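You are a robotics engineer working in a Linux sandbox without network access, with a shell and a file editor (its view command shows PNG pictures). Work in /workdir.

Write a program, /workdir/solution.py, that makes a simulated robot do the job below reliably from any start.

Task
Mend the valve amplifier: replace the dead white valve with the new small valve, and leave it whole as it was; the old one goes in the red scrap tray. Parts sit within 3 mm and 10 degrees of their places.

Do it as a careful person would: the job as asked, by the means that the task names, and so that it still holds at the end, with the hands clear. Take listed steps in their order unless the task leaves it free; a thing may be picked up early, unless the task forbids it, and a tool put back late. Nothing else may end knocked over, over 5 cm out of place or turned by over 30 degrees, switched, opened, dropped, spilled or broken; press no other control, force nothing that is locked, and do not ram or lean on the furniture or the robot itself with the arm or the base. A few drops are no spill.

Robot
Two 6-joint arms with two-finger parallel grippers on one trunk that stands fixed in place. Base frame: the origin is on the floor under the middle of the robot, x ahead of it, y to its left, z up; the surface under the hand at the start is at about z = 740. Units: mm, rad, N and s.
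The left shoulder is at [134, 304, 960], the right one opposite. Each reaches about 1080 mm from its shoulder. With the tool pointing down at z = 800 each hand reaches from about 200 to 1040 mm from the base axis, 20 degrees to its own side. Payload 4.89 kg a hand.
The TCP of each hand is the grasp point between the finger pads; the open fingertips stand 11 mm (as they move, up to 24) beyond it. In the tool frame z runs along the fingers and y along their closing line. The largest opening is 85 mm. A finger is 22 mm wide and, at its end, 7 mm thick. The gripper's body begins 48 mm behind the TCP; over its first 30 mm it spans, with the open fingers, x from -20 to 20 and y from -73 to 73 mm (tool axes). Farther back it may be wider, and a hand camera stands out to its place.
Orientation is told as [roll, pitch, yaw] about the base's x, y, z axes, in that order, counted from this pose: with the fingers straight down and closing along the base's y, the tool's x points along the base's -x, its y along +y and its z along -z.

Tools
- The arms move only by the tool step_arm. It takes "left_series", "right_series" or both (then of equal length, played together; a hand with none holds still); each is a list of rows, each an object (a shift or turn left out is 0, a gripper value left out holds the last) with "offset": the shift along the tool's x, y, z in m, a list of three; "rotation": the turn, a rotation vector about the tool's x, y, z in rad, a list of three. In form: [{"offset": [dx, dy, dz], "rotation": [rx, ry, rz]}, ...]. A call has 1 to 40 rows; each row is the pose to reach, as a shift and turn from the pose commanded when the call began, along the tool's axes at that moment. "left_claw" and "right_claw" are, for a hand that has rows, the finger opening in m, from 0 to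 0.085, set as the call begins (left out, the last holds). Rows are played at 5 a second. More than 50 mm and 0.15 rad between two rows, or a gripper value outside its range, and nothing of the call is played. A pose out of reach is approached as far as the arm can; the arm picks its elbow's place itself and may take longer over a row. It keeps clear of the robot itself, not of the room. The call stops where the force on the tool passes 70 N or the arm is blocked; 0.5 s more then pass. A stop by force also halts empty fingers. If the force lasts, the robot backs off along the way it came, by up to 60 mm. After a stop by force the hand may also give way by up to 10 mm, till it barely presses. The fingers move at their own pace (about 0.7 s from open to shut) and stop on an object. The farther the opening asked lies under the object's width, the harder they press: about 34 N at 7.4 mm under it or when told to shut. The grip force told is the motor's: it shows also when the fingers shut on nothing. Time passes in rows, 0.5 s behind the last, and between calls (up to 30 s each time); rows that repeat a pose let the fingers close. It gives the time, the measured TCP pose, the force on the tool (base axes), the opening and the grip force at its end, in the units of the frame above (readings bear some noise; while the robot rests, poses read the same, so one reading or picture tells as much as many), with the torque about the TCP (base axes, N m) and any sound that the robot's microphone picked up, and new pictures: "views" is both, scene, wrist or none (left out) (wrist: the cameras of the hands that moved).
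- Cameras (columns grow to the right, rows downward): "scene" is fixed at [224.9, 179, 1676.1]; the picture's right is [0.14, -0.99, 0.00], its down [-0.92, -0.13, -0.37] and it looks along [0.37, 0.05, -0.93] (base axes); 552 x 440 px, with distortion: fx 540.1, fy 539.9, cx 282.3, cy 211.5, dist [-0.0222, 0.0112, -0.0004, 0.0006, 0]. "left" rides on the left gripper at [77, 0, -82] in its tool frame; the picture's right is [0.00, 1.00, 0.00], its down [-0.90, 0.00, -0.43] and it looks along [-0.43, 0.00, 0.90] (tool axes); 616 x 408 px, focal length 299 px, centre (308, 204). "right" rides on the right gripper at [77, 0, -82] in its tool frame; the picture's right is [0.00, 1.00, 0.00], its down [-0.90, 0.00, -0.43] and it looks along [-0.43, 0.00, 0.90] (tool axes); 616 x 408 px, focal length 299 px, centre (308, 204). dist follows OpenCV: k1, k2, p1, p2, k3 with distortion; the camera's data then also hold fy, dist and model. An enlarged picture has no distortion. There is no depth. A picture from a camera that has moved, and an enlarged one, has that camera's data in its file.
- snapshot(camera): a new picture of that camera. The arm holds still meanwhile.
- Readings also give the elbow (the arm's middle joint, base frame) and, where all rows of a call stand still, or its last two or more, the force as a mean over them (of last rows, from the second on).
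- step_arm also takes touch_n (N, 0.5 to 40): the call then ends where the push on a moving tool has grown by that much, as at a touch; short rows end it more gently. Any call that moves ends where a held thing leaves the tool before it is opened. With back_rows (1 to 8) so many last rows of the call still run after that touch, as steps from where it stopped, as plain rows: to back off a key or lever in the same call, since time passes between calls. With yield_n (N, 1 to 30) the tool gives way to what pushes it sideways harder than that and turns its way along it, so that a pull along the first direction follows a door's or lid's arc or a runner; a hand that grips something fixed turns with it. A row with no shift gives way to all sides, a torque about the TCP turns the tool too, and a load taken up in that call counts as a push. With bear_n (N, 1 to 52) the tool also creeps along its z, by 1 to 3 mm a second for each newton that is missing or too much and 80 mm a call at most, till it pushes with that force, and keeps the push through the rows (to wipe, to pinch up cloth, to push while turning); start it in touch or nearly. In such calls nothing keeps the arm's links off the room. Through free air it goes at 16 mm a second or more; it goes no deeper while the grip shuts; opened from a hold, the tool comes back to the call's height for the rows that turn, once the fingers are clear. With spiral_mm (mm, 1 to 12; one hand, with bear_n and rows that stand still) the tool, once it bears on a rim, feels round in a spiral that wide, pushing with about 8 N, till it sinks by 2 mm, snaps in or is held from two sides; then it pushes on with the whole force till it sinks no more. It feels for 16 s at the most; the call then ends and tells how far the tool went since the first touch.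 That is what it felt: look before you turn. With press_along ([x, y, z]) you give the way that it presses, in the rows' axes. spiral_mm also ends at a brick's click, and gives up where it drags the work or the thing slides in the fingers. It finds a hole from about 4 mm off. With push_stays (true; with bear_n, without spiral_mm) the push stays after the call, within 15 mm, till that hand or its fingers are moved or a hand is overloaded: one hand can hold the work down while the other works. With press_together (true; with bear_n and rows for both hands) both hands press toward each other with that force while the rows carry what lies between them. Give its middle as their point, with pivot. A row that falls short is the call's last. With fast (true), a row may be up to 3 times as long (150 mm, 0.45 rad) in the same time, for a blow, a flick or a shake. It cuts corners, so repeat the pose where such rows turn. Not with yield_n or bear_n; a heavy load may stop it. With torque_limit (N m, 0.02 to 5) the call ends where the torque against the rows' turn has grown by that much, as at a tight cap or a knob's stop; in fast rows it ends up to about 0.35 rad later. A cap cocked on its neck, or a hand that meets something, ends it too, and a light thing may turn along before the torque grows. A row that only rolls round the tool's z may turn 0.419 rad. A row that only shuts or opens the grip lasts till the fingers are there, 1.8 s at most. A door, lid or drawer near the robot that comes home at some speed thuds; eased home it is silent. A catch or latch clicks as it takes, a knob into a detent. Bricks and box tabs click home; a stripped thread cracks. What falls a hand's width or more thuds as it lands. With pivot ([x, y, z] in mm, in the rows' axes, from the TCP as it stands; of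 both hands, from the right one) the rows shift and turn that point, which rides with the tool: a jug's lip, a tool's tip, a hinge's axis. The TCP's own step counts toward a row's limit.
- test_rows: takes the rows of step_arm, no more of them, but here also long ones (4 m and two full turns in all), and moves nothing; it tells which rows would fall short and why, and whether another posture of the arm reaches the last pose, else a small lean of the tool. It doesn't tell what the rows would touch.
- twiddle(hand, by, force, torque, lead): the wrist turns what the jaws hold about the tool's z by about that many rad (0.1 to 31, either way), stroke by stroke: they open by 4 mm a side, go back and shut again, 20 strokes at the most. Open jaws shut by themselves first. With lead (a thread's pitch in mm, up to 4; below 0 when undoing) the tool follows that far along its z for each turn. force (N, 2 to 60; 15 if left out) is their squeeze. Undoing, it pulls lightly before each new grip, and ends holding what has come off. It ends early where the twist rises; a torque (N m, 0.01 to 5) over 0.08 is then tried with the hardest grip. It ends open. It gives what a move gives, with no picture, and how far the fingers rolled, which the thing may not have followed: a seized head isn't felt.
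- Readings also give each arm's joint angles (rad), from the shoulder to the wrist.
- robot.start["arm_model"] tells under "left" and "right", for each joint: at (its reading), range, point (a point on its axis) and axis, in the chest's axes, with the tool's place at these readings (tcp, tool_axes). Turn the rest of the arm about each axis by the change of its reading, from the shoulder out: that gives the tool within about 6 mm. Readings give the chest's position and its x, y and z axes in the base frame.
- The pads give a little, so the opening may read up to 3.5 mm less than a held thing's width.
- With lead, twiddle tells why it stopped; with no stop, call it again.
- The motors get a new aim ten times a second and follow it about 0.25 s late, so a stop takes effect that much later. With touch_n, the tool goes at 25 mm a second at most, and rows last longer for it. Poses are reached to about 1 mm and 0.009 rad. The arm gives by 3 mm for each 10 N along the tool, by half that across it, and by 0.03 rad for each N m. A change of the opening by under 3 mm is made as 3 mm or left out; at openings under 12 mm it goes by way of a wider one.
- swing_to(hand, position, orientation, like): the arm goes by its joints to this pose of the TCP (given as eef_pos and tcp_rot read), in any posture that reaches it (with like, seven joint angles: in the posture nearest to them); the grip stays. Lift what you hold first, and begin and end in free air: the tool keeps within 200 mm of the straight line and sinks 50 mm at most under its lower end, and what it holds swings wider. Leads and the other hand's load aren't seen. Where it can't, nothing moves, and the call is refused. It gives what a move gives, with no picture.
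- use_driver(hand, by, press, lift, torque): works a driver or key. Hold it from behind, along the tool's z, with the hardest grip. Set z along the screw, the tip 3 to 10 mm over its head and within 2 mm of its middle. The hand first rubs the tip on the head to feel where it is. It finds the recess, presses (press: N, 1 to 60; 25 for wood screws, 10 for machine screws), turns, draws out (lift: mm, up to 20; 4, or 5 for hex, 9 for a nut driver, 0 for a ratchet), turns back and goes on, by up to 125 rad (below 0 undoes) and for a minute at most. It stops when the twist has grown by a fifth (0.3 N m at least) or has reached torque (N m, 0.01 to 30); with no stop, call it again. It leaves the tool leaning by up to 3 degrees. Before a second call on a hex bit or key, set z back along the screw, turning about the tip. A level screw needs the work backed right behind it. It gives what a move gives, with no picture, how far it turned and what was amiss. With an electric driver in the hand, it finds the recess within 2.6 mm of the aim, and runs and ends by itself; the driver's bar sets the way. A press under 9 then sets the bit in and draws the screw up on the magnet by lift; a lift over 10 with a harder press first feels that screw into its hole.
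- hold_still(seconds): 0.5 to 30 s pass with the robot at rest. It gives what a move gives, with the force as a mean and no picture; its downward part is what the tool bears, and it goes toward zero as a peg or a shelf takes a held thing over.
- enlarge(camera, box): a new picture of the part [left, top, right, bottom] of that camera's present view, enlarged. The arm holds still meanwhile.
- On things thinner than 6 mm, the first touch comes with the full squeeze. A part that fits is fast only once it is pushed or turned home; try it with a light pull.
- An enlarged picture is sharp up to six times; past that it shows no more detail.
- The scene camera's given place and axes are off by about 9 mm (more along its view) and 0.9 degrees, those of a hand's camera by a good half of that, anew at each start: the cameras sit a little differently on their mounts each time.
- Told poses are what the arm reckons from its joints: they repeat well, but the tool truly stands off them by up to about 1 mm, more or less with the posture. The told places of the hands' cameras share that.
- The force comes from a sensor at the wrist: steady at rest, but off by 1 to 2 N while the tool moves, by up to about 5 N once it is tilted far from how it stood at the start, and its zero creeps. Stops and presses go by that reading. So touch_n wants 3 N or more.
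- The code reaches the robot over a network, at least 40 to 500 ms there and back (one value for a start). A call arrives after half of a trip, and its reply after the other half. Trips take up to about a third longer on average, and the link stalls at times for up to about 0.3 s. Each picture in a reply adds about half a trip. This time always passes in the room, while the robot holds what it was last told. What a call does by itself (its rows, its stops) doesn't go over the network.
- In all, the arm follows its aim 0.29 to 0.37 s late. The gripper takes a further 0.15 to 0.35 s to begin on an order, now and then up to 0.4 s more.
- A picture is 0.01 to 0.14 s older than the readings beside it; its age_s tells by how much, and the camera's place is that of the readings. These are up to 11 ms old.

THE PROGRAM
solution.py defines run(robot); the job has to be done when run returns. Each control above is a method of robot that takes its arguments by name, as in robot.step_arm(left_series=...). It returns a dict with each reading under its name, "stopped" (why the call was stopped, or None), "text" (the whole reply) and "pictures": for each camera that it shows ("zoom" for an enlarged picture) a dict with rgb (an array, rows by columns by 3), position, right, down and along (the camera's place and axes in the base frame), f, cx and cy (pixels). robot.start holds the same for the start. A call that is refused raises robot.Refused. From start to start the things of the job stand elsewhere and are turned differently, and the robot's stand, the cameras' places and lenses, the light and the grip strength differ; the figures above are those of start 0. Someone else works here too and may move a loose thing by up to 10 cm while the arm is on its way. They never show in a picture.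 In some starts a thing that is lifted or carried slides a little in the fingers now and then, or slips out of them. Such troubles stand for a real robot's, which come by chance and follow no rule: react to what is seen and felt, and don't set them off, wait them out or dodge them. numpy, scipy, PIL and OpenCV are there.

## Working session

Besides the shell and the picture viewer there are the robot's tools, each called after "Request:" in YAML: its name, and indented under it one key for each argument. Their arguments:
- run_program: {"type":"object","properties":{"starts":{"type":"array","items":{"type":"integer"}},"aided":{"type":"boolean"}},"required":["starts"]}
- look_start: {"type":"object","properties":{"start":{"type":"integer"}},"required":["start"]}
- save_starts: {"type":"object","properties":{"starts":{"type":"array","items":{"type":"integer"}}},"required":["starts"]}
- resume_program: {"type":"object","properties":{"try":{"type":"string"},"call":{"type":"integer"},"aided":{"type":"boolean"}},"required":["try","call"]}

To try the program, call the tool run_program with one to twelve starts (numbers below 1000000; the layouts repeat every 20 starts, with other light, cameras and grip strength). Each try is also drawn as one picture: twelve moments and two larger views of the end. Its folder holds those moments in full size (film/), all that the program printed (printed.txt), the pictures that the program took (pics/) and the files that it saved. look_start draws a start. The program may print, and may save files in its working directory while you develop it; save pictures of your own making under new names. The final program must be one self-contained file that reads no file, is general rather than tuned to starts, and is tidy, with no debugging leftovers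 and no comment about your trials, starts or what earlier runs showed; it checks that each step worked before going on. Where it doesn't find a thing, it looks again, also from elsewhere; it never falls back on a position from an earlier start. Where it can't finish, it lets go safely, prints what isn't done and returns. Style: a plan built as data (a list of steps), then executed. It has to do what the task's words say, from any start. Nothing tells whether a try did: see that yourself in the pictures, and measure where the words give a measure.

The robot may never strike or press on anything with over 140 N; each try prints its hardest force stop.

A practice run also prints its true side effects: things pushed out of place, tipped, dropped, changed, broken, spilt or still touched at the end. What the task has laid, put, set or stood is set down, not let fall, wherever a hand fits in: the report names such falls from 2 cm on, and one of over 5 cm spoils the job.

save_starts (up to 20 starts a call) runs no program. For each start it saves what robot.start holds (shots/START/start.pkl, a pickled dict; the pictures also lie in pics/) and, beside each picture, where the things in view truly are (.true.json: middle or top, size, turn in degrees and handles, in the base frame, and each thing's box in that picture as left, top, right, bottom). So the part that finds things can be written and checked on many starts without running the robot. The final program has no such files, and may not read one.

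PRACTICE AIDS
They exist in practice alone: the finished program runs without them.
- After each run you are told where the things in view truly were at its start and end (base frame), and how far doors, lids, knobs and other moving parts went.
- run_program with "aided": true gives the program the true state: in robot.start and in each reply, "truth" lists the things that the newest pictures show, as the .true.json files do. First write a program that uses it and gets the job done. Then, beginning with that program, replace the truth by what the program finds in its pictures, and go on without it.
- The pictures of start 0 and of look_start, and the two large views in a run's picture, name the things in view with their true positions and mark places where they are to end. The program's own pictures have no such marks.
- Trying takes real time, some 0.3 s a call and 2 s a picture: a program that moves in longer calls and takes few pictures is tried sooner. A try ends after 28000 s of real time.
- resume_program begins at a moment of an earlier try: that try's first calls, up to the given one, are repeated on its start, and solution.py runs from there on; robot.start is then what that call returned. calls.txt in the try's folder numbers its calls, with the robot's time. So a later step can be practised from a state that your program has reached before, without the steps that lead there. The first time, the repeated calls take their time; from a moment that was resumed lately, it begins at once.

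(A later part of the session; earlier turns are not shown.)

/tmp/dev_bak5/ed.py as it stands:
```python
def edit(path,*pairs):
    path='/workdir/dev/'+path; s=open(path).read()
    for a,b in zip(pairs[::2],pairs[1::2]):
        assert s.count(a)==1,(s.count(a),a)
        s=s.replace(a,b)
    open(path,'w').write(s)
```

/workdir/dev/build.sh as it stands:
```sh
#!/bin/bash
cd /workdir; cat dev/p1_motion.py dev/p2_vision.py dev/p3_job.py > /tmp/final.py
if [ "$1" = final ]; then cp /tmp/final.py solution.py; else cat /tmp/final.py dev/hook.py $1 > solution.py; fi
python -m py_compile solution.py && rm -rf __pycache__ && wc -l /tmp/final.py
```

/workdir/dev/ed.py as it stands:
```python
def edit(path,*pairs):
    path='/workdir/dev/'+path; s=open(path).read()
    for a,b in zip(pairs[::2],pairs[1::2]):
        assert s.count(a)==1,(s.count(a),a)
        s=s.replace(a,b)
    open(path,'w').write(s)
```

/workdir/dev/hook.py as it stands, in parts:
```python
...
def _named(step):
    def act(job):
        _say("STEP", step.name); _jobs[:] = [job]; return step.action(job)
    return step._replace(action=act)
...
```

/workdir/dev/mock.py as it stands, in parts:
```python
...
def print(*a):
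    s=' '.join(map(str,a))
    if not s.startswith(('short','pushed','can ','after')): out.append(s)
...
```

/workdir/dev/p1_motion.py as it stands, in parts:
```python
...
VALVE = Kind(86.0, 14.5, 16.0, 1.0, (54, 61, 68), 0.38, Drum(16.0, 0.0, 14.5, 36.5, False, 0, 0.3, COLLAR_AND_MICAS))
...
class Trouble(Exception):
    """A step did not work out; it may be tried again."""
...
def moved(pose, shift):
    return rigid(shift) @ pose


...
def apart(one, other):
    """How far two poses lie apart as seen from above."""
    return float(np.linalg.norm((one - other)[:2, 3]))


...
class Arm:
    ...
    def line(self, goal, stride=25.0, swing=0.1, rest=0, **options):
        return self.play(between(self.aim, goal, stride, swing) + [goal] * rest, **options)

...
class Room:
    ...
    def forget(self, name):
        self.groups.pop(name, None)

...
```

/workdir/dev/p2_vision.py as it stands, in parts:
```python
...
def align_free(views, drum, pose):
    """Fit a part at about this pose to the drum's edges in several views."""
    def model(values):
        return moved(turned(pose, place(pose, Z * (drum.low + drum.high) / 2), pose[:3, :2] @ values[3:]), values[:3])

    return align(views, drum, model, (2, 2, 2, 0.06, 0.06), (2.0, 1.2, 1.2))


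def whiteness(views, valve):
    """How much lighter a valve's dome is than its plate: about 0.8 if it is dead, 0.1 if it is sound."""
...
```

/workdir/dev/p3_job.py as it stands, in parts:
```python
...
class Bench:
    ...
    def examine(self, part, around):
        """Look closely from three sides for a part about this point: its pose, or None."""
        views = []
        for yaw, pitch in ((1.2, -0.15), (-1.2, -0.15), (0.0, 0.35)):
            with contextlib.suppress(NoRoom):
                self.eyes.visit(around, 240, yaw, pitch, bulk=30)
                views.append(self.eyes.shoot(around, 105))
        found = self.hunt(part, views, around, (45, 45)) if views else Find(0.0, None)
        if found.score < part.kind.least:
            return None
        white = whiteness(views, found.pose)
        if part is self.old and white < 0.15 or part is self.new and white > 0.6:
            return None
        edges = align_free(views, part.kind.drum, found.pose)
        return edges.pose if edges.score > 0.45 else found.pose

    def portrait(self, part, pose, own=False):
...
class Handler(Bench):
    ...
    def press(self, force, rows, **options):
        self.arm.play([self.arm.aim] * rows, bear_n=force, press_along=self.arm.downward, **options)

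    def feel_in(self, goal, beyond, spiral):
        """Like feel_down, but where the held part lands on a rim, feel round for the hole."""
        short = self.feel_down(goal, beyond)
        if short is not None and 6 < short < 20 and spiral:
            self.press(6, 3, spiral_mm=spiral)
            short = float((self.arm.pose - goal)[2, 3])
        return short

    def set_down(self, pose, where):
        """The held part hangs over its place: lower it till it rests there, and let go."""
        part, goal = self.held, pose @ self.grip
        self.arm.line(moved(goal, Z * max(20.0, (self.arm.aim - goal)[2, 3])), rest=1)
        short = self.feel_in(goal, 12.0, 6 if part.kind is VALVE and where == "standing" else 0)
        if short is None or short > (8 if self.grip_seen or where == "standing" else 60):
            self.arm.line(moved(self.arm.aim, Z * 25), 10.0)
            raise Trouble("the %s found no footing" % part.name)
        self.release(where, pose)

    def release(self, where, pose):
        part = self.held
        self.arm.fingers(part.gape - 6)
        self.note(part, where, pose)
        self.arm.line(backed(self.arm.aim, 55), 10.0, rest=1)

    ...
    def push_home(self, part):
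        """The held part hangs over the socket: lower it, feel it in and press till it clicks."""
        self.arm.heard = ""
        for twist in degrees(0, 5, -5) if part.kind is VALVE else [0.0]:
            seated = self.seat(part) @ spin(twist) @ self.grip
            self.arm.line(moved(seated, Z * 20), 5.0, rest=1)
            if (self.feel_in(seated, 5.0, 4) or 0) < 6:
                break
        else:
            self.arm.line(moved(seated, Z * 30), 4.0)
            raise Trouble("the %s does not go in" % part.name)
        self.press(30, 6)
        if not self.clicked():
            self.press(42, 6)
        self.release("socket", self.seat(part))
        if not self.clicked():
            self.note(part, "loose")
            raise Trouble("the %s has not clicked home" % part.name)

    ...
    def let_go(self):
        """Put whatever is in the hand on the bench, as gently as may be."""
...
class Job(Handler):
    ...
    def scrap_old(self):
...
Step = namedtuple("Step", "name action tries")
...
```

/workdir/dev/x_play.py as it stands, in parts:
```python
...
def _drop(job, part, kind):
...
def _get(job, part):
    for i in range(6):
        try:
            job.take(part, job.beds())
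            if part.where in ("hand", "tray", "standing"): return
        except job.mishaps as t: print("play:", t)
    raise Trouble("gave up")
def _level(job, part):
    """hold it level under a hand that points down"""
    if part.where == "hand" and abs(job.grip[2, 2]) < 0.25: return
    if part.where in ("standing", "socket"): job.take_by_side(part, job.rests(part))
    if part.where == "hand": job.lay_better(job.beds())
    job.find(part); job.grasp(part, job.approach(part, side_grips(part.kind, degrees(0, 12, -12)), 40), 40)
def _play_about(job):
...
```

Request:
run_program:
  starts: [218,219,220,221,222,223]
  aided: true

```text
start 218: the program ran to its end; ended at 426 s after 185 calls; force stops 0; side effects: none; picture: runs/028_start218/film.png
truly, at the start (base frame, mm): big power valve middle [525.0, 232.0, 848.0], turned -90.0 degrees; big power valve middle [525.0, 292.0, 848.0], turned -90.0 degrees; new small valve middle [466.0, 395.0, 756.0], turned 148.0 degrees; blue shielding can middle [525.0, 115.0, 841.0], turned -90.0 degrees; dead white valve middle [525.0, 115.0, 839.0], turned -90.0 degrees; scrap tray top [643.0, -70.0, 744.0], turned -88.0 degrees; red scrap tray middle [643.0, -70.0, 756.0], turned -88.0 degrees; valve amplifier chassis middle [556.0, 170.0, 803.0], turned -90.0 degrees; valve block middle [575.0, 395.0, 751.0], turned -97.0 degrees; yellow jack plug middle [538.0, -193.0, 747.0], turned 179.0 degrees; purple jack plug middle [626.0, -199.0, 747.0], turned 179.0 degrees; green jack plug middle [582.0, -209.0, 747.0], turned 179.0 degrees; red jack plug middle [494.0, -211.0, 747.0], turned 179.0 degrees; valve leaflet middle [801.0, 240.0, 873.0], turned -87.0 degrees
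truly, at the end (base frame, mm): big power valve middle [525.0, 232.0, 848.0], turned -90.0 degrees; big power valve middle [525.0, 292.0, 848.0], turned -90.0 degrees; new small valve middle [525.0, 115.0, 839.0], turned -92.0 degrees; blue shielding can middle [525.0, 115.0, 841.0], turned -90.0 degrees; dead white valve middle [640.0, -78.0, 760.0], turned 90.0 degrees; scrap tray top [643.0, -70.0, 744.0], turned -88.0 degrees; red jack plug middle [494.0, -211.0, 747.0], turned 179.0 degrees; valve block middle [573.0, 396.0, 751.0], turned -110.0 degrees; valve amplifier chassis middle [556.0, 170.0, 803.0], turned -90.0 degrees; yellow jack plug middle [538.0, -193.0, 747.0], turned 179.0 degrees; green jack plug middle [582.0, -209.0, 747.0], turned 179.0 degrees; purple jack plug middle [626.0, -199.0, 747.0], turned 179.0 degrees
The valve is replaced.

start 219: the program ran to its end; ended at 397 s after 176 calls; force stops 0; side effects: none; picture: runs/028_start219/film.png
truly, at the start (base frame, mm): big power valve middle [725.0, 232.0, 848.0], turned -90.0 degrees; big power valve middle [725.0, 292.0, 848.0], turned -90.0 degrees; new small valve middle [597.0, 266.0, 756.0], turned 169.0 degrees; blue shielding can middle [725.0, 115.0, 841.0], turned -90.0 degrees; dead white valve middle [725.0, 115.0, 839.0], turned -90.0 degrees; scrap tray top [717.0, -82.0, 744.0], turned -89.0 degrees; red scrap tray middle [717.0, -82.0, 756.0], turned -89.0 degrees; red jack plug middle [694.0, -211.0, 747.0], turned 179.0 degrees; yellow jack plug middle [738.0, -193.0, 747.0], turned 179.0 degrees
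truly, at the end (base frame, mm): big power valve middle [725.0, 232.0, 848.0], turned -90.0 degrees; big power valve middle [725.0, 292.0, 848.0], turned -90.0 degrees; new small valve middle [725.0, 115.0, 839.0], turned -91.0 degrees; blue shielding can middle [725.0, 115.0, 841.0], turned -90.0 degrees; dead white valve middle [716.0, -75.0, 760.0], turned 95.0 degrees; scrap tray top [717.0, -82.0, 744.0], turned -89.0 degrees; valve block middle [756.0, 434.0, 751.0], turned -89.0 degrees; valve amplifier chassis middle [756.0, 170.0, 803.0], turned -90.0 degrees
The valve is replaced.

start 220: the program ran to its end; ended at 326 s after 167 calls; force stops 0; side effects: none; picture: runs/028_start220/film.png
truly, at the start (base frame, mm): big power valve middle [575.0, 332.0, 848.0], turned -90.0 degrees; big power valve middle [575.0, 392.0, 848.0], turned -90.0 degrees; new small valve middle [561.0, 504.0, 756.0], turned -46.0 degrees; blue shielding can middle [575.0, 215.0, 841.0], turned -90.0 degrees; dead white valve middle [575.0, 215.0, 839.0], turned -90.0 degrees; scrap tray top [541.0, 18.0, 744.0], turned -101.0 degrees; red scrap tray middle [541.0, 18.0, 756.0], turned -101.0 degrees; yellow jack plug middle [588.0, -93.0, 747.0], turned 179.0 degrees; red jack plug middle [544.0, -111.0, 747.0], turned 179.0 degrees; green jack plug middle [632.0, -109.0, 747.0], turned 179.0 degrees; purple jack plug middle [676.0, -99.0, 747.0], turned 179.0 degrees; valve block middle [705.0, 521.0, 751.0], turned -90.0 degrees; valve amplifier chassis middle [606.0, 270.0, 803.0], turned -90.0 degrees
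truly, at the end (base frame, mm): big power valve middle [575.0, 332.0, 848.0], turned -90.0 degrees; big power valve middle [575.0, 392.0, 848.0], turned -90.0 degrees; new small valve middle [575.0, 215.0, 839.0], turned -89.0 degrees; blue shielding can middle [575.0, 215.0, 841.0], turned -90.0 degrees; dead white valve middle [550.0, 23.0, 760.0], turned 79.0 degrees; scrap tray top [541.0, 18.0, 744.0], turned -101.0 degrees; valve amplifier chassis middle [606.0, 270.0, 803.0], turned -90.0 degrees; red jack plug middle [544.0, -111.0, 747.0], turned 179.0 degrees
The valve is replaced.

start 221: the program ran to its end; ended at 361 s after 188 calls; force stops 0; side effects: none; picture: runs/028_start221/film.png
truly, at the start (base frame, mm): big power valve middle [825.0, 232.0, 848.0], turned -90.0 degrees; big power valve middle [825.0, 292.0, 848.0], turned -90.0 degrees; new small valve middle [772.0, 471.0, 756.0], turned 113.0 degrees; blue shielding can middle [825.0, 115.0, 841.0], turned -90.0 degrees; dead white valve middle [825.0, 115.0, 839.0], turned -90.0 degrees; scrap tray top [773.0, -78.0, 744.0], turned -92.0 degrees; red scrap tray middle [773.0, -78.0, 756.0], turned -92.0 degrees; red jack plug middle [794.0, -211.0, 747.0], turned 179.0 degrees; yellow jack plug middle [838.0, -193.0, 747.0], turned 179.0 degrees
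truly, at the end (base frame, mm): big power valve middle [825.0, 232.0, 848.0], turned -90.0 degrees; big power valve middle [825.0, 292.0, 848.0], turned -90.0 degrees; new small valve middle [825.0, 115.0, 839.0], turned -92.0 degrees; blue shielding can middle [825.0, 115.0, 841.0], turned -90.0 degrees; dead white valve middle [774.0, -70.0, 760.0], turned 91.0 degrees; scrap tray top [773.0, -78.0, 744.0], turned -92.0 degrees; valve block middle [835.0, 392.0, 751.0], turned -98.0 degrees; valve amplifier chassis middle [856.0, 170.0, 803.0], turned -90.0 degrees
stand the new valve in its block: the new valve found no footing
stand the new valve in its block: the new valve found no footing
stand the new valve in its block: the new valve found no footing
The valve is replaced.

start 222: the program ran to its end; ended at 349 s after 175 calls; force stops 0; side effects: none; picture: runs/028_start222/film.png
truly, at the start (base frame, mm): big power valve middle [725.0, 332.0, 848.0], turned -90.0 degrees; big power valve middle [725.0, 392.0, 848.0], turned -90.0 degrees; new small valve middle [883.0, 558.0, 756.0], turned 102.0 degrees; blue shielding can middle [725.0, 215.0, 841.0], turned -90.0 degrees; dead white valve middle [725.0, 215.0, 839.0], turned -90.0 degrees; scrap tray top [733.0, 14.0, 744.0], turned -81.0 degrees; valve block middle [626.0, 505.0, 751.0], turned -84.0 degrees; red jack plug middle [694.0, -111.0, 747.0], turned 179.0 degrees
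truly, at the end (base frame, mm): big power valve middle [725.0, 332.0, 848.0], turned -90.0 degrees; big power valve middle [725.0, 392.0, 848.0], turned -90.0 degrees; new small valve middle [725.0, 215.0, 839.0], turned -89.0 degrees; blue shielding can middle [725.0, 215.0, 841.0], turned -90.0 degrees; dead white valve middle [733.0, 21.0, 760.0], turned 102.0 degrees; scrap tray top [733.0, 14.0, 744.0], turned -81.0 degrees; valve block middle [626.0, 505.0, 751.0], turned -84.0 degrees; valve amplifier chassis middle [756.0, 270.0, 803.0], turned -90.0 degrees
The valve is replaced.

start 223: the program ran to its end; ended at 290 s after 155 calls; force stops 0; side effects: none; picture: runs/028_start223/film.png
truly, at the start (base frame, mm): big power valve middle [625.0, 332.0, 848.0], turned -90.0 degrees; big power valve middle [625.0, 392.0, 848.0], turned -90.0 degrees; new small valve middle [721.0, 613.0, 756.0], turned 40.0 degrees; blue shielding can middle [625.0, 215.0, 841.0], turned -90.0 degrees; dead white valve middle [625.0, 215.0, 839.0], turned -90.0 degrees; scrap tray top [566.0, 22.0, 744.0], turned -100.0 degrees; valve block middle [633.0, 497.0, 751.0], turned -82.0 degrees; red scrap tray middle [566.0, 22.0, 756.0], turned -100.0 degrees; valve amplifier chassis middle [656.0, 270.0, 803.0], turned -90.0 degrees; red jack plug middle [594.0, -111.0, 747.0], turned 179.0 degrees; yellow jack plug middle [638.0, -93.0, 747.0], turned 179.0 degrees; green jack plug middle [682.0, -109.0, 747.0], turned 179.0 degrees; purple jack plug middle [726.0, -99.0, 747.0], turned 179.0 degrees
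truly, at the end (base frame, mm): big power valve middle [625.0, 332.0, 848.0], turned -90.0 degrees; big power valve middle [625.0, 392.0, 848.0], turned -90.0 degrees; new small valve middle [625.0, 215.0, 839.0], turned -90.0 degrees; blue shielding can middle [625.0, 215.0, 841.0], turned -90.0 degrees; dead white valve middle [567.0, 30.0, 760.0], turned 84.0 degrees; scrap tray top [566.0, 22.0, 744.0], turned -100.0 degrees; valve block middle [633.0, 497.0, 751.0], turned -82.0 degrees; valve amplifier chassis middle [656.0, 270.0, 803.0], turned -90.0 degrees
The valve is replaced.
```

```bash
cd /workdir && grep -n "STEP" runs/028_start221/log.txt; W=170 dev/lg 028_start221 100 160 | head -100
```

```text
5:[  0   0.0] STEP survey the bench
20:[  7  10.9] STEP find the socket
48:[ 19  28.6] STEP find the tray, the block and the new valve
64:[ 27  45.8] STEP take the can off and stand it aside
96:[ 42  73.8] STEP find the way round that the socket is keyed
103:[ 44  75.8] STEP lay the dead valve in the red tray
148:[ 66 126.6] STEP see where the block is now
156:[ 68 133.5] STEP stand the new valve in its block
198:[ 89 172.6] STEP stand the new valve in its block
211:[ 94 182.8] STEP stand the new valve in its block
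237:[105 205.4] STEP stand the new valve in its block
282:[127 250.8] STEP push the new valve home
363:[159 307.4] STEP put the can back on
403:[179 340.7] STEP see that the dead valve is still in the tray
419:[187 354.4] STEP draw the hand back
100 truth new [675, 295, 804] -161.0 92
100 reach cost 0.26 [669.7 302.7 829.1] z[-13 22 -97] x[48 -84 -25]
101 align 38 0.83 [696.3 258.2 802.6] z[-50 86 9] x[5 -8 100]
101 held new valve in tool [57. -0.2 12.1] z[-99 0 17] x[-17 0 -99]
102 truth new [675, 295, 806] 176.0 98
103 arm 25 {'touch_n': 5} [669.1, 304.3, 781] [0.002, -0.166, 2.094] F [-0.4, 0.8, 0.2] o 28.4 stopped in row 16 (left hand): TOUCH
103 truth new [675, 294, 756] -162.0 92
104 truth new [675, 295, 756] -161.0 92
104 note new valve lying mid [674.8 295.1 756. ] z[-50. 87. 0.]
105 STEP stand the new valve in its block
105 note new valve lost mid [674.8 295.1 756. ] z[-50. 87. 0.]
106 reach cost 0.08 [658.3 252.3 885.1] z[5 14 -99] x[-36 -92 -15]
108 reach cost 0.27 [658.1 337.8 885.1] z[5 -14 -99] x[-36 92 -15]
110 reach cost 0.13 [696.5 295. 891.3] z[-34 0 -94] x[-94 0 34]
111 hunt [39, 40, 41] 0.61 mid [676.1 294.6 755.9] [-48. 88. -2.] w 0.26
111 align 39 0.69 [696.4 257.4 757.8] z[-51 86 -2] x[-1 2 100]
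111 note new valve lying mid [674.6 294.5 756.9] z[-51. 86. -2.]
112 reach cost 2.54 [641. 335.1 816.4] z[38 -43 -82] x[35 -75 56]
113 align 42 0.97 [695.8 258. 758.1] z[-51 86 -2] x[-1 2 100]
116 held new valve in tool [45.1 0. 46.9] z[-84 0 -55] x[54 -14 -83]
117 align 43 0.86 [696.1 257.8 757.4] z[-51 86 -2] x[-1 1 100]
117 held new valve in tool [44.5 0.3 47.1] z[-84 0 -55] x[54 -14 -83]
118 truth new [675, 294, 796] -161.0 92
119 align 44 0.91 [696.1 257.7 797.8] z[-51 86 -2] x[-1 1 100]
119 held new valve in tool [44.5 0.2 47.3] z[-84 0 -55] x[54 -14 -83]
120 truth new [836, 393, 826] -176.0 1
120 reach cost 0.46 [820.5 389.8 846.2] z[83 10 -55] x[-55 -7 -84]
121 align 45 0.92 [835.6 392.7 783.9] z[-1 0 100] x[-96 -26 -1]
121 held new valve in tool [44.1 0.2 47.3] z[-83 0 -55] x[55 -14 -82]
122 search [46] hole 0.67 [836.5 393.5 740. ] -9
122 align 46 0.99 [836.5 392. 740. ] z[0 0 100] x[99 -16 0]
122 search [46] hole 0.67 [836.6 393.4 740. ] -9
122 align 46 0.99 [836.5 392. 740. ] z[0 0 100] x[99 -16 0]
122 pinpoint 46 hole 1.02 [836.5 392. 740. ]
123 truth new [836, 393, 825] -177.0 2
124 arm 21 {'touch_n': 5} [820.5, 389.6, 812.6] [0.003, -0.988, 0.124] F [-0.6, -0.9, 2.3] o 28.8 stopped in row 13 (left hand): TOUCH
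124 truth new [836, 392, 791] -176.0 1
125 truth new [836, 392, 791] -177.0 0
125 note new valve standing mid [835.4 391.9 791. ] z[0. 0. 100.]
127 align 47 1.00 [836.2 392.3 748.5] z[0 0 100] x[-97 -26 0]
127 STEP push the new valve home
127 note new valve lost mid [835.4 391.9 791. ] z[0. 0. 100.]
128 reach cost 1.02 [816.6 386.9 841.7] z[29 12 -95] x[-46 -85 -25]
129 align 48 0.93 [836.1 392.8 748. ] z[0 0 100] x[100 0 0]
129 stripe 48 0.03 -132.2
130 reach cost 0.89 [796.1 384.9 832.2] z[60 11 -80] x[-78 -14 -61]
131 align 49 0.80 [836.4 392.1 748.7] z[0 0 100] x[100 0 0]
131 stripe 49 0.03 173.3
132 reach cost 1.12 [854.9 391.3 841.7] z[-31 5 -95] x[64 -73 -25]
133 align 50 0.91 [835.2 392.8 748.1] z[0 0 100] x[100 0 0]
133 stripe 50 0.06 -25.9
133 note new valve standing mid [835.2 392.8 791.1] z[0. 0. 100.]
134 reach cost 0.45 [835.2 392.8 865.1] z[0 0 -100] x[52 86 0]
135 align 51 0.79 [835.3 391.6 748.1] z[0 0 100] x[52 86 0]
138 truth new [835, 393, 791] -177.0 0
138 held new valve in tool [0.1 -0. 61.8] z[0 0 -100] x[100 0 0]
139 align 52 0.90 [834.7 392. 748.1] z[0 0 100] x[52 86 0]
139 held new valve in tool [-1. -0. 61.8] z[0 0 -100] x[100 0 0]
140 truth new [835, 393, 821] -177.0 0
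141 align 53 0.79 [834.5 391.7 776.3] z[-2 -2 100] x[52 86 3]
141 held new valve in tool [-1.4 -0.2 63.5] z[-3 0 -100] x[100 0 -3]
142 truth new [823, 115, 870] -56.0 1
142 reach cost 0.25 [821.6 115.2 889.4] z[3 0 -100] x[-100 0 -3]
143 align 54 0.71 [824.8 114.5 826.1] z[-1 0 100] x[-100 0 -1]
143 held new valve in tool [-1.9 -0.1 63. ] z[-1 0 -100] x[100 0 -1]
144 align 55 0.75 [824.6 114.6 826.6] z[-1 0 100] x[-100 0 -1]
144 held new valve in tool [-1.7 0.1 62.4] z[-1 0 -100] x[100 0 -1]
144 stripe 55 1.07 -143.8
144 held new valve in tool [-1.7 0.1 62.4] z[-1 0 -100] x[80 -59 -1]
145 truth new [823, 116, 859] -92.0 0
145 reach cost 0.06 [822.8 116.2 878.4] z[1 0 -100] x[-80 60 -1]
146 align 56 0.82 [824.1 114.9 815.5] z[0 0 100] x[-100 0 0]
146 held new valve in tool [-1.3 -0.1 62.6] z[-1 0 -100] x[80 -59 -1]
147 align 57 0.83 [823.9 114.9 815.9] z[0 0 100] x[-100 0 0]
147 held new valve in tool [-1.1 -0.3 62.1] z[-1 0 -100] x[80 -59 0]
147 stripe 57 0.79 -179.2
147 held new valve in tool [-1.1 -0.3 62.1] z[-1 0 -100] x[80 -60 0]
148 truth new [825, 116, 859] -93.0 1
148 reach cost 0.01 [823.7 116. 878.1] z[0 0 -100] x[-80 61 -1]
149 align 58 0.78 [825.4 115.4 816. ] z[-1 0 100] x[-100 0 -1]
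149 held new valve in tool [-1.1 0.1 61.8] z[0 0 -100] x[80 -60 0]
150 align 59 0.81 [825.4 115.6 816.3] z[-1 0 100] x[-100 0 -1]
150 held new valve in tool [-1. 0.2 61.5] z[0 0 -100] x[80 -60 0]
150 stripe 59 0.80 178.8
150 held new valve in tool [-1. 0.2 61.5] z[0 0 -100] x[81 -59 0]
151 truth new [824, 115, 859] -92.0 0
151 reach cost 0.01 [823.6 115.4 877.5] z[0 0 -100] x[-81 59 0]
152 align 60 0.81 [824.3 115.1 816.5] z[0 0 100] x[-100 0 0]
152 held new valve in tool [-0.9 0.3 61.2] z[0 0 -100] x[81 -59 0]
154 arm 12 {'touch_n': 5} [824, 115, 859.3] [-0.003, 0.002, -0.625] F [0.8, 0.2, 1.3] o 28.4 stopped in row 9 (left hand): TOUCH
154 truth new [825, 115, 840] -92.0 0
155 arm 6 {'bear_n': 30} [824.6, 115.2, 857.9] [0, -0.004, -0.625] F [-6.7, 3.1, 29.7] o 28.4 snap
155 truth new [825, 115, 839] -92.0 0
156 note new valve socket mid [824.6 114.9 839. ] z[0. 0. 100.]
157 note new valve lost mid [824.6 114.9 839. ] z[0. 0. 100.]
158 reach cost 0.06 [810.9 114.9 891.1] z[25 0 -97] x[-97 0 -25]
159 align 61 0.81 [825.1 115. 797. ] z[0 0 100] x[-100 0 0]
159 stripe 61 1.23 178.2
159 note new valve loose mid [825.1 115. 840. ] z[0. 0. 100.]
159 note new valve socket mid [824.6 114.9 839. ] z[0. 0. 100.]
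```

```bash
cd /workdir && grep -n "STEP\|truth valve block" runs/028_start218/log.txt; grep -c . runs/028_start218/log.txt; grep "hunt\|pinpoint" runs/028_start218/log.txt | cut -c1-130
```

```text
6:[  0   0.0]    truth valve block [575.0, 395.0, 751.0] -97.0 0
7:[  0   0.0] STEP survey the bench
20:[  7  12.9] STEP find the socket
48:[ 19  33.2] STEP find the tray, the block and the new valve
72:[ 33  67.6] STEP take the can off and stand it aside
104:[ 48  98.8] STEP find the way round that the socket is keyed
111:[ 50 101.4] STEP lay the dead valve in the red tray
158:[ 72 155.3] STEP see where the block is now
166:[ 74 163.0] STEP stand the new valve in its block
256:[122 298.8]    truth valve block [573.0, 395.0, 751.0] -110.0 0
258:[123 301.3]    truth valve block [573.0, 396.0, 751.0] -110.0 0
263:[125 303.6] STEP push the new valve home
343:[156 364.4] STEP put the can back on
384:[176 402.2] STEP see that the dead valve is still in the tray
400:[184 418.5] STEP draw the hand back
403
[ 21  37.2]   hunt [9] 0.78 mid [464.5 395.5 755.3] [38. 93.  0.] w 0.67
[ 27  50.5]   hunt [10, 11, 12] 0.70 mid [466.5 394.8 758.5] [34. 94.  1.] w 0.62
[ 27  50.5]   hunt [9] 0.50 mid [494.1 395.4 809.4] [53. 58. 62.] w -0.09
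[ 33  67.6]   hunt [13, 14, 15] 0.75 mid [466.9 395.  756.6] [35. 94.  2.] w 0.57
[ 52 105.2]   pinpoint 22 floor 0.85 [644.  -69.8 740. ]
[ 62 132.4]   pinpoint 26 floor 0.72 [639.7 -69.8 740. ]
[ 72 155.3]   hunt [27, 28, 29] 0.68 mid [641.8 -77.9 757.7] [-99.   5. -11.] w 0.68
[ 74 163.0]   pinpoint 30 hole 1.09 [575.6 395.5 740. ]
[ 80 174.5]   hunt [31, 32, 33] 0.71 mid [467.  394.3 757.3] [36. 93. -2.] w 0.60
[ 82 179.7]   hunt [34] 0.81 mid [466.6 397.4 757.7] [36. 92. 15.] w 0.61
[ 88 193.2]   hunt [35, 36, 37] 0.71 mid [466.8 394.6 758. ] [35. 94. -3.] w 0.58
[108 250.2]   hunt [42, 43, 44] 0.62 mid [377.5 342.7 757.4] [-51. -86.  -8.] w 0.05
[119 275.1]   pinpoint 49 hole 1.04 [576.7 395.6 740. ]
[178 405.3]   pinpoint 70 floor 0.83 [643.9 -69.3 740. ]
[184 418.5]   hunt [71, 72, 73] 0.68 mid [641.5 -78.8 761.1] [-99.   4. -11.] w 0.68
```

```bash
cd /workdir && W=170 dev/lg 028_start221 68 99 all | grep -v "search\|hunt" | tail -62
```

```text
71 arm 16 {'left_claw': 0.085} [704.6, 459.3, 875.7] [0.396, -0.148, -0.695] F [-0.5, -1.4, 1] o 85.0 
71 reach cost 1.50 [704.6 459.2 875.2] z[36 21 -91] x[-76 64 -15]
73 arm 9 {'left_claw': 0.085} [793.1, 444, 889.4] [0.204, 0.351, 0] F [-1, 0, -0.2] o 85.0 
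73 reach cost 0.53 [793. 444.1 889.4] z[-34 20 -92] x[-94 0 34]
74 align 28 0.60 [737. 446.4 754.2] z[82 57 7] x[-5 -4 100]
74 note new valve lying mid [772.3 470.8 757.1] z[82. 57. 7.]
75 arm 10 {'left_claw': 0.048} [755.4, 458.8, 818.1] [0, -0.487, 0.6] F [-0.7, -0.8, 1.2] o 47.9 
75 reach cost 0.65 [755.3 459.1 817.7] z[38 27 -88] x[-73 -50 -47]
76 align 31 0.77 [737.5 447. 755. ] z[82 57 7] x[-5 -4 100]
77 arm 2 {} [760.5, 463.1, 804.1] [0, -0.485, 0.6] F [-0.4, -0.5, 1.1] o 47.9 
78 arm 8 {'touch_n': 10} [776.7, 473.8, 768.7] [0, -0.485, 0.6] F [-1.1, -1.2, 1.3] o 47.9 
79 arm 3 {'left_claw': 0.019} [776.8, 473.9, 768.7] [0, -0.485, 0.609] F [-1.6, -1, 1.4] o 28.4 
79 truth new [772, 471, 756] 114.0 92
79 held new valve in tool [49.6 -0. -9.7] z[-91 0 41] x[-41 0 -91]
80 align 32 0.71 [738. 446.7 755.7] z[82 57 5] x[-4 -3 100]
80 held new valve in tool [48. -0.1 -10.6] z[-91 0 42] x[-42 0 -91]
81 arm 9 {} [776.6, 473.9, 808.9] [0, -0.485, 0.609] F [-0.7, -0.5, 0.3] o 28.4 
81 truth new [773, 471, 785] 112.0 92
82 align 33 0.57 [737.5 446.6 781.1] z[78 54 32] x[-27 -19 95]
82 held new valve in tool [55.2 -0. 2.3] z[-99 0 15] x[-15 0 -99]
83 arm 7 {} [776.4, 474.1, 823.4] [0, -0.487, 0.609] F [-0.8, -0.8, 0.4] o 28.4 
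83 truth new [773, 472, 800] 112.0 92
84 align 34 0.61 [737.4 446.9 794.9] z[77 54 33] x[-27 -19 94]
84 held new valve in tool [55.3 -0. 2.9] z[-99 0 15] x[-15 0 -99]
85 arm 20 {} [664.8, 300.1, 821.8] [-0.002, -0.148, 2.611] F [-0.7, 0.6, -0.5] o 28.4 
85 truth new [675, 294, 801] 175.0 112
85 reach cost 0.61 [665. 300.8 822. ] z[-13 7 -99] x[86 -49 -15]
86 align 35 0.57 [711.7 272.9 808.8] z[-86 51 -2] x[-2 1 100]
86 held new valve in tool [55.5 -0.3 4.8] z[-99 0 17] x[-17 0 -99]
87 arm 2 {} [664.9, 300.1, 822.7] [-0.003, -0.175, 2.618] F [0.1, 0.6, 0] o 28.4 
87 truth new [675, 295, 801] 177.0 110
88 arm 25 {'touch_n': 5} [665.2, 300.1, 786.1] [-0.003, -0.175, 2.618] F [-0.5, -0.2, 0.4] o 28.4 stopped in row 11 (left hand): TOUCH
88 truth new [675, 294, 765] 179.0 108
89 arm 3 {} [665.2, 300.8, 811.6] [0.005, -0.173, 2.616] F [-0.8, 0.1, -0.5] o 28.4 
89 truth new [675, 295, 790] 178.0 108
89 PRINT stand the new valve in its block: the new valve found no footing
89 STEP stand the new valve in its block
90 arm 3 {} [664.6, 300.7, 825.4] [0.005, -0.173, 2.616] F [-0.1, 0.5, -0.3] o 28.4 
90 truth new [675, 295, 804] 178.0 108
90 reach cost 0.96 [665.3 300.3 825.3] z[-15 9 -99] x[85 -49 -17]
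91 align 36 0.71 [711.2 274.2 812.3] z[-86 50 -7] x[-6 4 100]
91 held new valve in tool [55.1 -0.5 3.7] z[-97 0 24] x[-24 0 -97]
92 arm 2 {} [666.6, 299.9, 825.5] [0.002, -0.241, 2.618] F [-0.2, 0.8, -0.7] o 28.4 
92 truth new [675, 295, 804] -175.0 105
93 arm 26 {'touch_n': 5} [667, 299.9, 784.1] [0.002, -0.241, 2.616] F [-0.2, 0.6, -0.8] o 28.4 stopped in row 13 (left hand): TOUCH
93 truth new [676, 295, 762] -173.0 103
94 arm 3 {} [666.4, 300, 809.1] [0.002, -0.241, 2.616] F [-0.5, 0.9, -0.6] o 28.4 
94 truth new [675, 295, 787] -173.0 103
94 PRINT stand the new valve in its block: the new valve found no footing
94 STEP stand the new valve in its block
95 arm 3 {} [665.9, 299.1, 828.4] [0.002, -0.241, 2.616] F [-0.7, 0.6, -0.4] o 28.4 
95 truth new [675, 294, 806] -173.0 103
95 reach cost 1.13 [666.3 299.5 827.8] z[-21 12 -97] x[84 -49 -24]
96 align 37 0.79 [711.5 273.4 811.1] z[-87 50 -2] x[-1 1 100]
96 held new valve in tool [55. -0.6 4.3] z[-97 0 25] x[-25 0 -97]
97 arm 2 {} [665.8, 298.8, 828.1] [-0.005, -0.258, 2.622] F [-0.6, 0.7, -0.2] o 28.4 
97 truth new [675, 294, 806] -170.0 102
98 arm 26 {'touch_n': 5} [666.7, 298.6, 782.2] [-0.005, -0.258, 2.622] F [-0.3, 0.4, 0.2] o 28.4 stopped in row 15 (left hand): TOUCH
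98 truth new [675, 294, 757] -131.0 92
99 arm 3 {} [667.1, 298.8, 807.8] [-0.005, -0.258, 2.622] F [-0.4, 0.5, 0.1] o 28.4 
99 truth new [675, 294, 783] -131.0 92
99 PRINT stand the new valve in its block: the new valve found no footing
```

```bash
cd /workdir && W=170 dev/lg 028_start218 88 125 | grep -v "search" 
```

```text
88 hunt [35, 36, 37] 0.71 mid [466.8 394.6 758. ] [35. 94. -3.] w 0.58
88 align 35 0.69 [452. 355.4 755.5] z[34 94 3] x[-1 -2 100]
88 note new valve lying mid [466.7 395.7 756.7] z[34. 94. 3.]
89 reach cost 0.11 [469.9 404.5 820.9] z[1 2 -100] x[-34 -94 -3]
90 align 38 0.86 [451.4 355.5 755.7] z[34 94 3] x[-1 -2 100]
93 truth new [466, 395, 756] 149.0 92
93 held new valve in tool [53.6 -0. 9.3] z[-100 0 0] x[0 0 -100]
94 align 39 0.80 [452.1 355.9 756. ] z[34 94 2] x[-1 -2 100]
94 held new valve in tool [53. 0.3 8.9] z[-100 0 0] x[0 0 -100]
95 truth new [466, 395, 796] 149.0 92
96 align 40 0.82 [452. 355.6 797.1] z[34 94 -1] x[1 0 100]
96 held new valve in tool [53.4 0. 7.5] z[-100 0 3] x[-3 0 -100]
97 truth new [377, 341, 809] -40.0 92
97 reach cost 1.77 [371.6 332.1 820.1] z[-2 -3 -100] x[50 87 -3]
98 align 41 0.71 [398.9 378. 809.9] z[-50 -87 1] x[1 1 100]
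98 held new valve in tool [53.7 0.6 8. ] z[-100 0 1] x[-1 0 -100]
99 truth new [376, 341, 809] -43.0 93
100 arm 26 {'touch_n': 5} [371, 332.4, 765.9] [0.002, -0.018, -2.096] F [0.3, 0.1, 1] o 28.5 stopped in row 18 (left hand): TOUCH
100 truth new [376, 342, 756] -42.0 93
101 truth new [376, 342, 756] -41.0 92
101 note new valve lying mid [376.6 340.8 756. ] z[-50. -87. 0.]
102 note new valve lost mid [376.6 340.8 756. ] z[-50. -87. 0.]
103 reach cost 0.35 [359.8 297.5 885. ] z[5 14 -99] x[-36 -92 -15]
105 reach cost 0.30 [359.7 384.2 885. ] z[5 -14 -99] x[-36 92 -15]
107 reach cost 0.15 [397.7 340.8 891.5] z[-34 0 -94] x[-94 0 34]
108 hunt [42, 43, 44] 0.62 mid [377.5 342.7 757.4] [-51. -86. -8.] w 0.05
108 align 42 0.79 [398.7 379.6 757.4] z[-50 -86 -2] x[-1 -2 100]
108 note new valve lying mid [377.1 342.4 756.4] z[-50. -86. -2.]
109 reach cost 0.75 [345.3 287.9 802.4] z[38 65 -66] x[33 57 75]
110 align 45 0.88 [398.1 378.9 757.3] z[-50 -86 -2] x[-1 -2 100]
113 truth new [377, 341, 756] -41.0 92
113 held new valve in tool [36.5 -0. 54.9] z[-68 0 -73] x[73 0 -68]
114 align 46 0.84 [399. 378.6 756.2] z[-50 -87 -1] x[0 -1 100]
114 held new valve in tool [35. 0.5 55.1] z[-67 0 -75] x[75 0 -67]
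115 truth new [377, 341, 795] -41.0 92
116 align 47 0.97 [398.4 377.6 798.6] z[-50 -86 -5] x[-2 -4 100]
116 held new valve in tool [36.5 0.6 52.4] z[-69 0 -72] x[72 0 -69]
117 truth new [577, 395, 825] 168.0 0
117 reach cost 0.67 [565.5 394.9 846.1] z[69 0 -72] x[-72 0 -69]
118 align 48 0.94 [576.1 394.9 784.6] z[-1 0 100] x[-100 0 -1]
118 held new valve in tool [34.5 0.2 51.7] z[-68 0 -73] x[73 0 -68]
119 align 49 0.98 [576.7 395.6 740. ] z[0 0 100] x[100 -10 0]
119 align 49 0.98 [576.7 395.6 740. ] z[0 0 100] x[100 -10 0]
119 pinpoint 49 hole 1.04 [576.7 395.6 740. ]
120 truth new [577, 395, 824] 168.0 1
121 arm 22 {'touch_n': 5} [566.1, 395.6, 821.8] [0.003, -0.752, -0.002] F [-1.3, 3.9, -1.8] o 28.5 stopped in row 9 (left hand): TOUCH
121 truth new [577, 395, 801] 168.0 1
122 truth new [571, 396, 791] 168.0 0
122 truth valve block [573, 395, 751] -110.0 0
123 truth valve block [573, 396, 751] -110.0 0
123 note new valve standing mid [575.6 395.5 791. ] z[0. 0. 100.]
125 align 50 0.84 [573. 396.1 748.3] z[0 0 100] x[-100 0 0]
125 STEP push the new valve home
125 note new valve lost mid [575.6 395.5 791. ] z[0. 0. 100.]
```

```bash
cd /workdir && for d in runs/01[0-9]_* runs/02[1-8]_*; do [ -f $d/log.txt ] || continue; n=$(grep -c "spiral_mm': 6" $d/log.txt); b=$(grep "truth valve block" $d/log.txt | sed 's/.*block //' | tr -d '[],' | awk 'NR==1{x=$1;y=$2;a=$4} {dx=$1-x;dy=$2-y;da=$4-a} END{printf "%d %d %d", dx,dy,da}'); [ "$n" != 0 ] && echo "$d spirals $n block $b"; done; ls -d runs/01[0-9]_* runs/02[1-8]_* | wc -l; W=200 dev/lg 028_start218 119 124 all | grep arm
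```

```text
runs/024_start201 spirals 2 block -3 2 0
runs/028_start218 spirals 1 block -2 1 -13
86
120 arm 2 {} [566, 395.3, 845.4] [0.007, -0.745, -0.005] F [-1, 3, -1] o 28.5 
121 arm 22 {'touch_n': 5} [566.1, 395.6, 821.8] [0.003, -0.752, -0.002] F [-1.3, 3.9, -1.8] o 28.5 stopped in row 9 (left hand): TOUCH
122 arm 3 {'bear_n': 6, 'spiral_mm': 6} [559.6, 396.3, 812.3] [-0.007, -0.755, -0.002] F [-0.9, -0.5, 4.6] o 28.5 
123 arm 3 {'left_claw': 0.042} [559.5, 396.5, 812.4] [-0.005, -0.758, -0.002] F [-1, 3.1, -1.5] o 42.2 
124 arm 7 {} [522.2, 397.3, 850.7] [-0.002, -0.749, -0.003] F [-1.4, 4.1, -1.5] o 42.2 
```

```bash
cd /workdir && cat > /tmp/e2.py <<'EOF'
import sys; sys.path.insert(0, '/workdir/dev')
from ed import edit
edit('p3_job.py',
'''        if found.score < part.kind.least:
            return None
        white = whiteness(views, found.pose)
        if part is self.old and white < 0.15 or part is self.new and white > 0.6:
            return None
        edges = align_free(views, part.kind.drum, found.pose)
        return edges.pose if edges.score > 0.45 else found.pose
''',
'''        if found.score < part.kind.least or part.kind is VALVE and self.is_other(part, views, found.pose):
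            return None
        edges = align_free(views, part.kind.drum, found.pose)
        return edges.pose if edges.score > 0.45 else found.pose

    def is_other(self, valve, views, pose):
        """Whether the valve seen at this pose is not the one looked for, but the other, moved by someone."""
        other, white = self.new if valve is self.old else self.old, whiteness(views, pose)
        about = other.where in ("lying", "tray") and apart(other.pose, pose) < 180
        return about and (white > 0.65 if other is self.old else white < 0.2)
''',
'''        short = self.feel_in(goal, 12.0, 6 if part.kind is VALVE and where == "standing" else 0)
        if short is None or short > (8 if self.grip_seen or where == "standing" else 60):
            self.arm.line(moved(self.arm.aim, Z * 25), 10.0)
            raise Trouble("the %s found no footing" % part.name)
        self.release(where, pose)
''',
'''        short = self.feel_in(goal, 12.0, part.kind is VALVE and where == "standing")
        if short is None or short > 8 and where != "lying":
            self.arm.line(moved(self.arm.aim, Z * 25), 10.0)
            raise Trouble("the %s found no footing" % part.name)
        if short > 8:
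            self.press(8, 5)  # one end is down first: this swings it level between the pads
        self.release(where, pose)
''',
'''    def feel_in(self, goal, beyond, spiral):''', '''    def feel_in(self, goal, beyond, hole=True):''',
'''        if short is not None and 6 < short < 20 and spiral:
            self.press(6, 3, spiral_mm=spiral)''',
'''        if hole and short is not None and 6 < short < 20:
            self.press(6, 3, spiral_mm=4)''',
'''self.feel_in(seated, 5.0, 4)''', '''self.feel_in(seated, 5.0)''')
EOF
python /tmp/e2.py && cat > dev/x_gap.py <<'EOF'
def _play_about(job):
    for part, kinds in ((job.old, ["gap"]), (job.new, ["front", "side"])):
        try:
            for kind in kinds:
                _level(job, part); _drop(job, part, kind); _get(job, part); print("got:", part.name, part.where)
            if part is job.old and part.where == "hand": job.scrap_old()
        except job.mishaps as t:
            print("play:", part.name, t); job.let_go(); job.room.forget("unseen")
PLAN = PLAN[:5] + [_named(Step("play", _play_about, 1))]
EOF
sed -i 's/job.take(part, job.beds())/job.take(part, job.beds() if part is job.old else job.stands(part))/; s/job.lay_better(job.beds())/job.lay_better(job.beds() if part is job.old else job.stands(part))/; s/side_grips(part.kind, degrees(0, 12, -12)), 40), 40)/side_grips(part.kind, degrees(0, 12, -12), degrees(0, 8, -8, 16, -16)), 40), 40)/' dev/x_play.py && dev/build.sh "dev/x_play.py dev/x_gap.py"; awk 'length>120' dev/p*.py
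```

```text
1777 /tmp/final.py
```

Request:
run_program:
  starts: [214,224,226,227]
  aided: true

```text
start 214: the program ran to its end; ended at 493 s after 214 calls; force stops 0; side effects: new valve is still touched; picture: runs/029_start214/film.png
truly, at the start (base frame, mm): big power valve middle [725.0, 232.0, 848.0], turned -90.0 degrees; big power valve middle [725.0, 292.0, 848.0], turned -90.0 degrees; new small valve middle [922.0, 460.0, 756.0], turned -9.0 degrees; blue shielding can middle [725.0, 115.0, 841.0], turned -90.0 degrees; dead white valve middle [725.0, 115.0, 839.0], turned -90.0 degrees; scrap tray top [626.0, -87.0, 744.0], turned -83.0 degrees; red scrap tray middle [626.0, -87.0, 756.0], turned -83.0 degrees; red jack plug middle [694.0, -211.0, 747.0], turned 179.0 degrees; yellow jack plug middle [738.0, -193.0, 747.0], turned 179.0 degrees; green jack plug middle [782.0, -209.0, 747.0], turned 179.0 degrees; purple jack plug middle [826.0, -199.0, 747.0], turned 179.0 degrees; valve amplifier chassis middle [756.0, 170.0, 803.0], turned -90.0 degrees; valve block middle [730.0, 446.0, 751.0], turned -113.0 degrees
truly, at the end (base frame, mm): big power valve middle [725.0, 232.0, 848.0], turned -90.0 degrees; big power valve middle [725.0, 292.0, 848.0], turned -90.0 degrees; new small valve middle [575.0, 294.0, 796.0], turned -52.0 degrees; blue shielding can middle [529.0, 201.0, 761.0], turned -147.0 degrees; dead white valve middle [625.0, -87.0, 760.0], turned 100.0 degrees; scrap tray top [626.0, -87.0, 744.0], turned -83.0 degrees; valve amplifier chassis middle [756.0, 170.0, 803.0], turned -90.0 degrees; valve block middle [730.0, 446.0, 751.0], turned -113.0 degrees; red scrap tray middle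 [626.0, -87.0, 756.0], turned -83.0 degrees
x: DROP dead valve gap
got: dead valve hand
x: DROP new valve front
got: new valve hand
x: DROP new valve side
got: new valve hand
The valve is replaced.

start 224: the program ran to its end; ended at 446 s after 203 calls; force stops 0; side effects: new valve is still touched; picture: runs/029_start224/film.png
truly, at the start (base frame, mm): big power valve middle [675.0, 232.0, 848.0], turned -90.0 degrees; big power valve middle [675.0, 292.0, 848.0], turned -90.0 degrees; new small valve middle [495.0, 314.0, 756.0], turned -118.0 degrees; blue shielding can middle [675.0, 115.0, 841.0], turned -90.0 degrees; dead white valve middle [675.0, 115.0, 839.0], turned -90.0 degrees; scrap tray top [602.0, -85.0, 744.0], turned -88.0 degrees; red scrap tray middle [602.0, -85.0, 756.0], turned -88.0 degrees; red jack plug middle [644.0, -211.0, 747.0], turned 179.0 degrees; yellow jack plug middle [688.0, -193.0, 747.0], turned 179.0 degrees; green jack plug middle [732.0, -209.0, 747.0], turned 179.0 degrees; valve amplifier chassis middle [706.0, 170.0, 803.0], turned -90.0 degrees
truly, at the end (base frame, mm): big power valve middle [675.0, 232.0, 848.0], turned -90.0 degrees; big power valve middle [675.0, 292.0, 848.0], turned -90.0 degrees; new small valve middle [535.0, 358.0, 795.0], turned 97.0 degrees; blue shielding can middle [524.0, 160.0, 786.0], turned -90.0 degrees; dead white valve middle [602.0, -89.0, 760.0], turned 98.0 degrees; scrap tray top [602.0, -85.0, 744.0], turned -88.0 degrees; valve amplifier chassis middle [706.0, 170.0, 803.0], turned -90.0 degrees; valve block middle [783.0, 444.0, 751.0], turned -100.0 degrees; red jack plug middle [644.0, -211.0, 747.0], turned 179.0 degrees
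x: DROP dead valve gap
got: dead valve hand
x: DROP new valve front
got: new valve hand
x: DROP new valve side
got: new valve hand
The valve is replaced.

start 226: the program ran to its end; ended at 1995 s after 702 calls; force stops 0; side effects: new valve is still touched; picture: runs/029_start226/film.png
truly, at the start (base frame, mm): big power valve middle [625.0, 332.0, 848.0], turned -90.0 degrees; big power valve middle [625.0, 392.0, 848.0], turned -90.0 degrees; new small valve middle [751.0, 545.0, 756.0], turned -177.0 degrees; blue shielding can middle [625.0, 215.0, 841.0], turned -90.0 degrees; dead white valve middle [625.0, 215.0, 839.0], turned -90.0 degrees; scrap tray top [704.0, 27.0, 744.0], turned -80.0 degrees; red jack plug middle [594.0, -111.0, 747.0], turned 179.0 degrees; yellow jack plug middle [638.0, -93.0, 747.0], turned 179.0 degrees; green jack plug middle [682.0, -109.0, 747.0], turned 179.0 degrees; red scrap tray middle [704.0, 27.0, 756.0], turned -80.0 degrees; purple jack plug middle [726.0, -99.0, 747.0], turned 179.0 degrees; valve block middle [610.0, 503.0, 751.0], turned -106.0 degrees; valve amplifier chassis middle [656.0, 270.0, 803.0], turned -90.0 degrees
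truly, at the end (base frame, mm): big power valve middle [625.0, 332.0, 848.0], turned -90.0 degrees; big power valve middle [625.0, 392.0, 848.0], turned -90.0 degrees; new small valve middle [464.0, 396.0, 795.0], turned -144.0 degrees; blue shielding can middle [475.0, 260.0, 786.0], turned -90.0 degrees; dead white valve middle [673.0, 84.0, 756.0], turned -79.0 degrees; scrap tray top [423.0, 12.0, 744.0], turned -78.0 degrees; valve block middle [610.0, 503.0, 751.0], turned -106.0 degrees; valve amplifier chassis middle [656.0, 270.0, 803.0], turned -90.0 degrees; red scrap tray middle [423.0, 12.0, 756.0], turned -78.0 degrees
x: DROP dead valve gap
play: the dead valve lies awkwardly
play: the dead valve lies awkwardly
play: the dead valve lies awkwardly
play: the dead valve lies awkwardly
play: the dead valve lies awkwardly
play: the dead valve lies awkwardly
play: dead valve gave up
x: DROP new valve front
got: new valve hand
x: DROP new valve side
got: new valve hand
The valve is replaced.

start 227: the program ran to its end; ended at 683 s after 282 calls; force stops 0; side effects: none; picture: runs/029_start227/film.png
truly, at the start (base frame, mm): big power valve middle [675.0, 282.0, 848.0], turned -90.0 degrees; big power valve middle [675.0, 342.0, 848.0], turned -90.0 degrees; new small valve middle [710.0, 562.0, 756.0], turned 55.0 degrees; blue shielding can middle [675.0, 165.0, 841.0], turned -90.0 degrees; dead white valve middle [675.0, 165.0, 839.0], turned -90.0 degrees; scrap tray top [715.0, -25.0, 744.0], turned -76.0 degrees; red jack plug middle [644.0, -161.0, 747.0], turned 179.0 degrees; yellow jack plug middle [688.0, -143.0, 747.0], turned 179.0 degrees; red scrap tray middle [715.0, -25.0, 756.0], turned -76.0 degrees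; green jack plug middle [732.0, -159.0, 747.0], turned 179.0 degrees; purple jack plug middle [776.0, -149.0, 747.0], turned 179.0 degrees; valve block middle [618.0, 462.0, 751.0], turned -92.0 degrees; valve leaflet middle [926.0, 115.0, 873.0], turned -92.0 degrees; valve amplifier chassis middle [706.0, 220.0, 803.0], turned -90.0 degrees
truly, at the end (base frame, mm): big power valve middle [675.0, 282.0, 848.0], turned -90.0 degrees; big power valve middle [675.0, 342.0, 848.0], turned -90.0 degrees; new small valve middle [710.0, 562.0, 756.0], turned 55.0 degrees; blue shielding can middle [525.0, 209.0, 786.0], turned -90.0 degrees; dead white valve middle [523.0, 353.0, 756.0], turned 112.0 degrees; scrap tray top [450.0, -38.0, 744.0], turned -77.0 degrees; valve leaflet middle [969.0, 100.0, 873.0], turned -97.0 degrees; purple jack plug middle [776.0, -149.0, 747.0], turned 179.0 degrees; green jack plug middle [732.0, -159.0, 747.0], turned 179.0 degrees; yellow jack plug middle [688.0, -143.0, 747.0], turned 179.0 degrees; red jack plug middle [644.0, -161.0, 747.0], turned 179.0 degrees; valve amplifier chassis middle [706.0, 220.0, 803.0], turned -90.0 degrees; pedalboard middle [908.0, -360.0, 781.0], turned -90.0 degrees; patch plan card middle [1069.0, -360.0, 883.0], turned -90.0 degrees; red scrap tray middle [450.0, -38.0, 756.0], turned -77.0 degrees
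x: DROP dead valve gap
play: the dead valve lies awkwardly
got: dead valve hand
play: dead valve the tray is not to be seen
play: new valve the arm has no room there
The valve is replaced.
```

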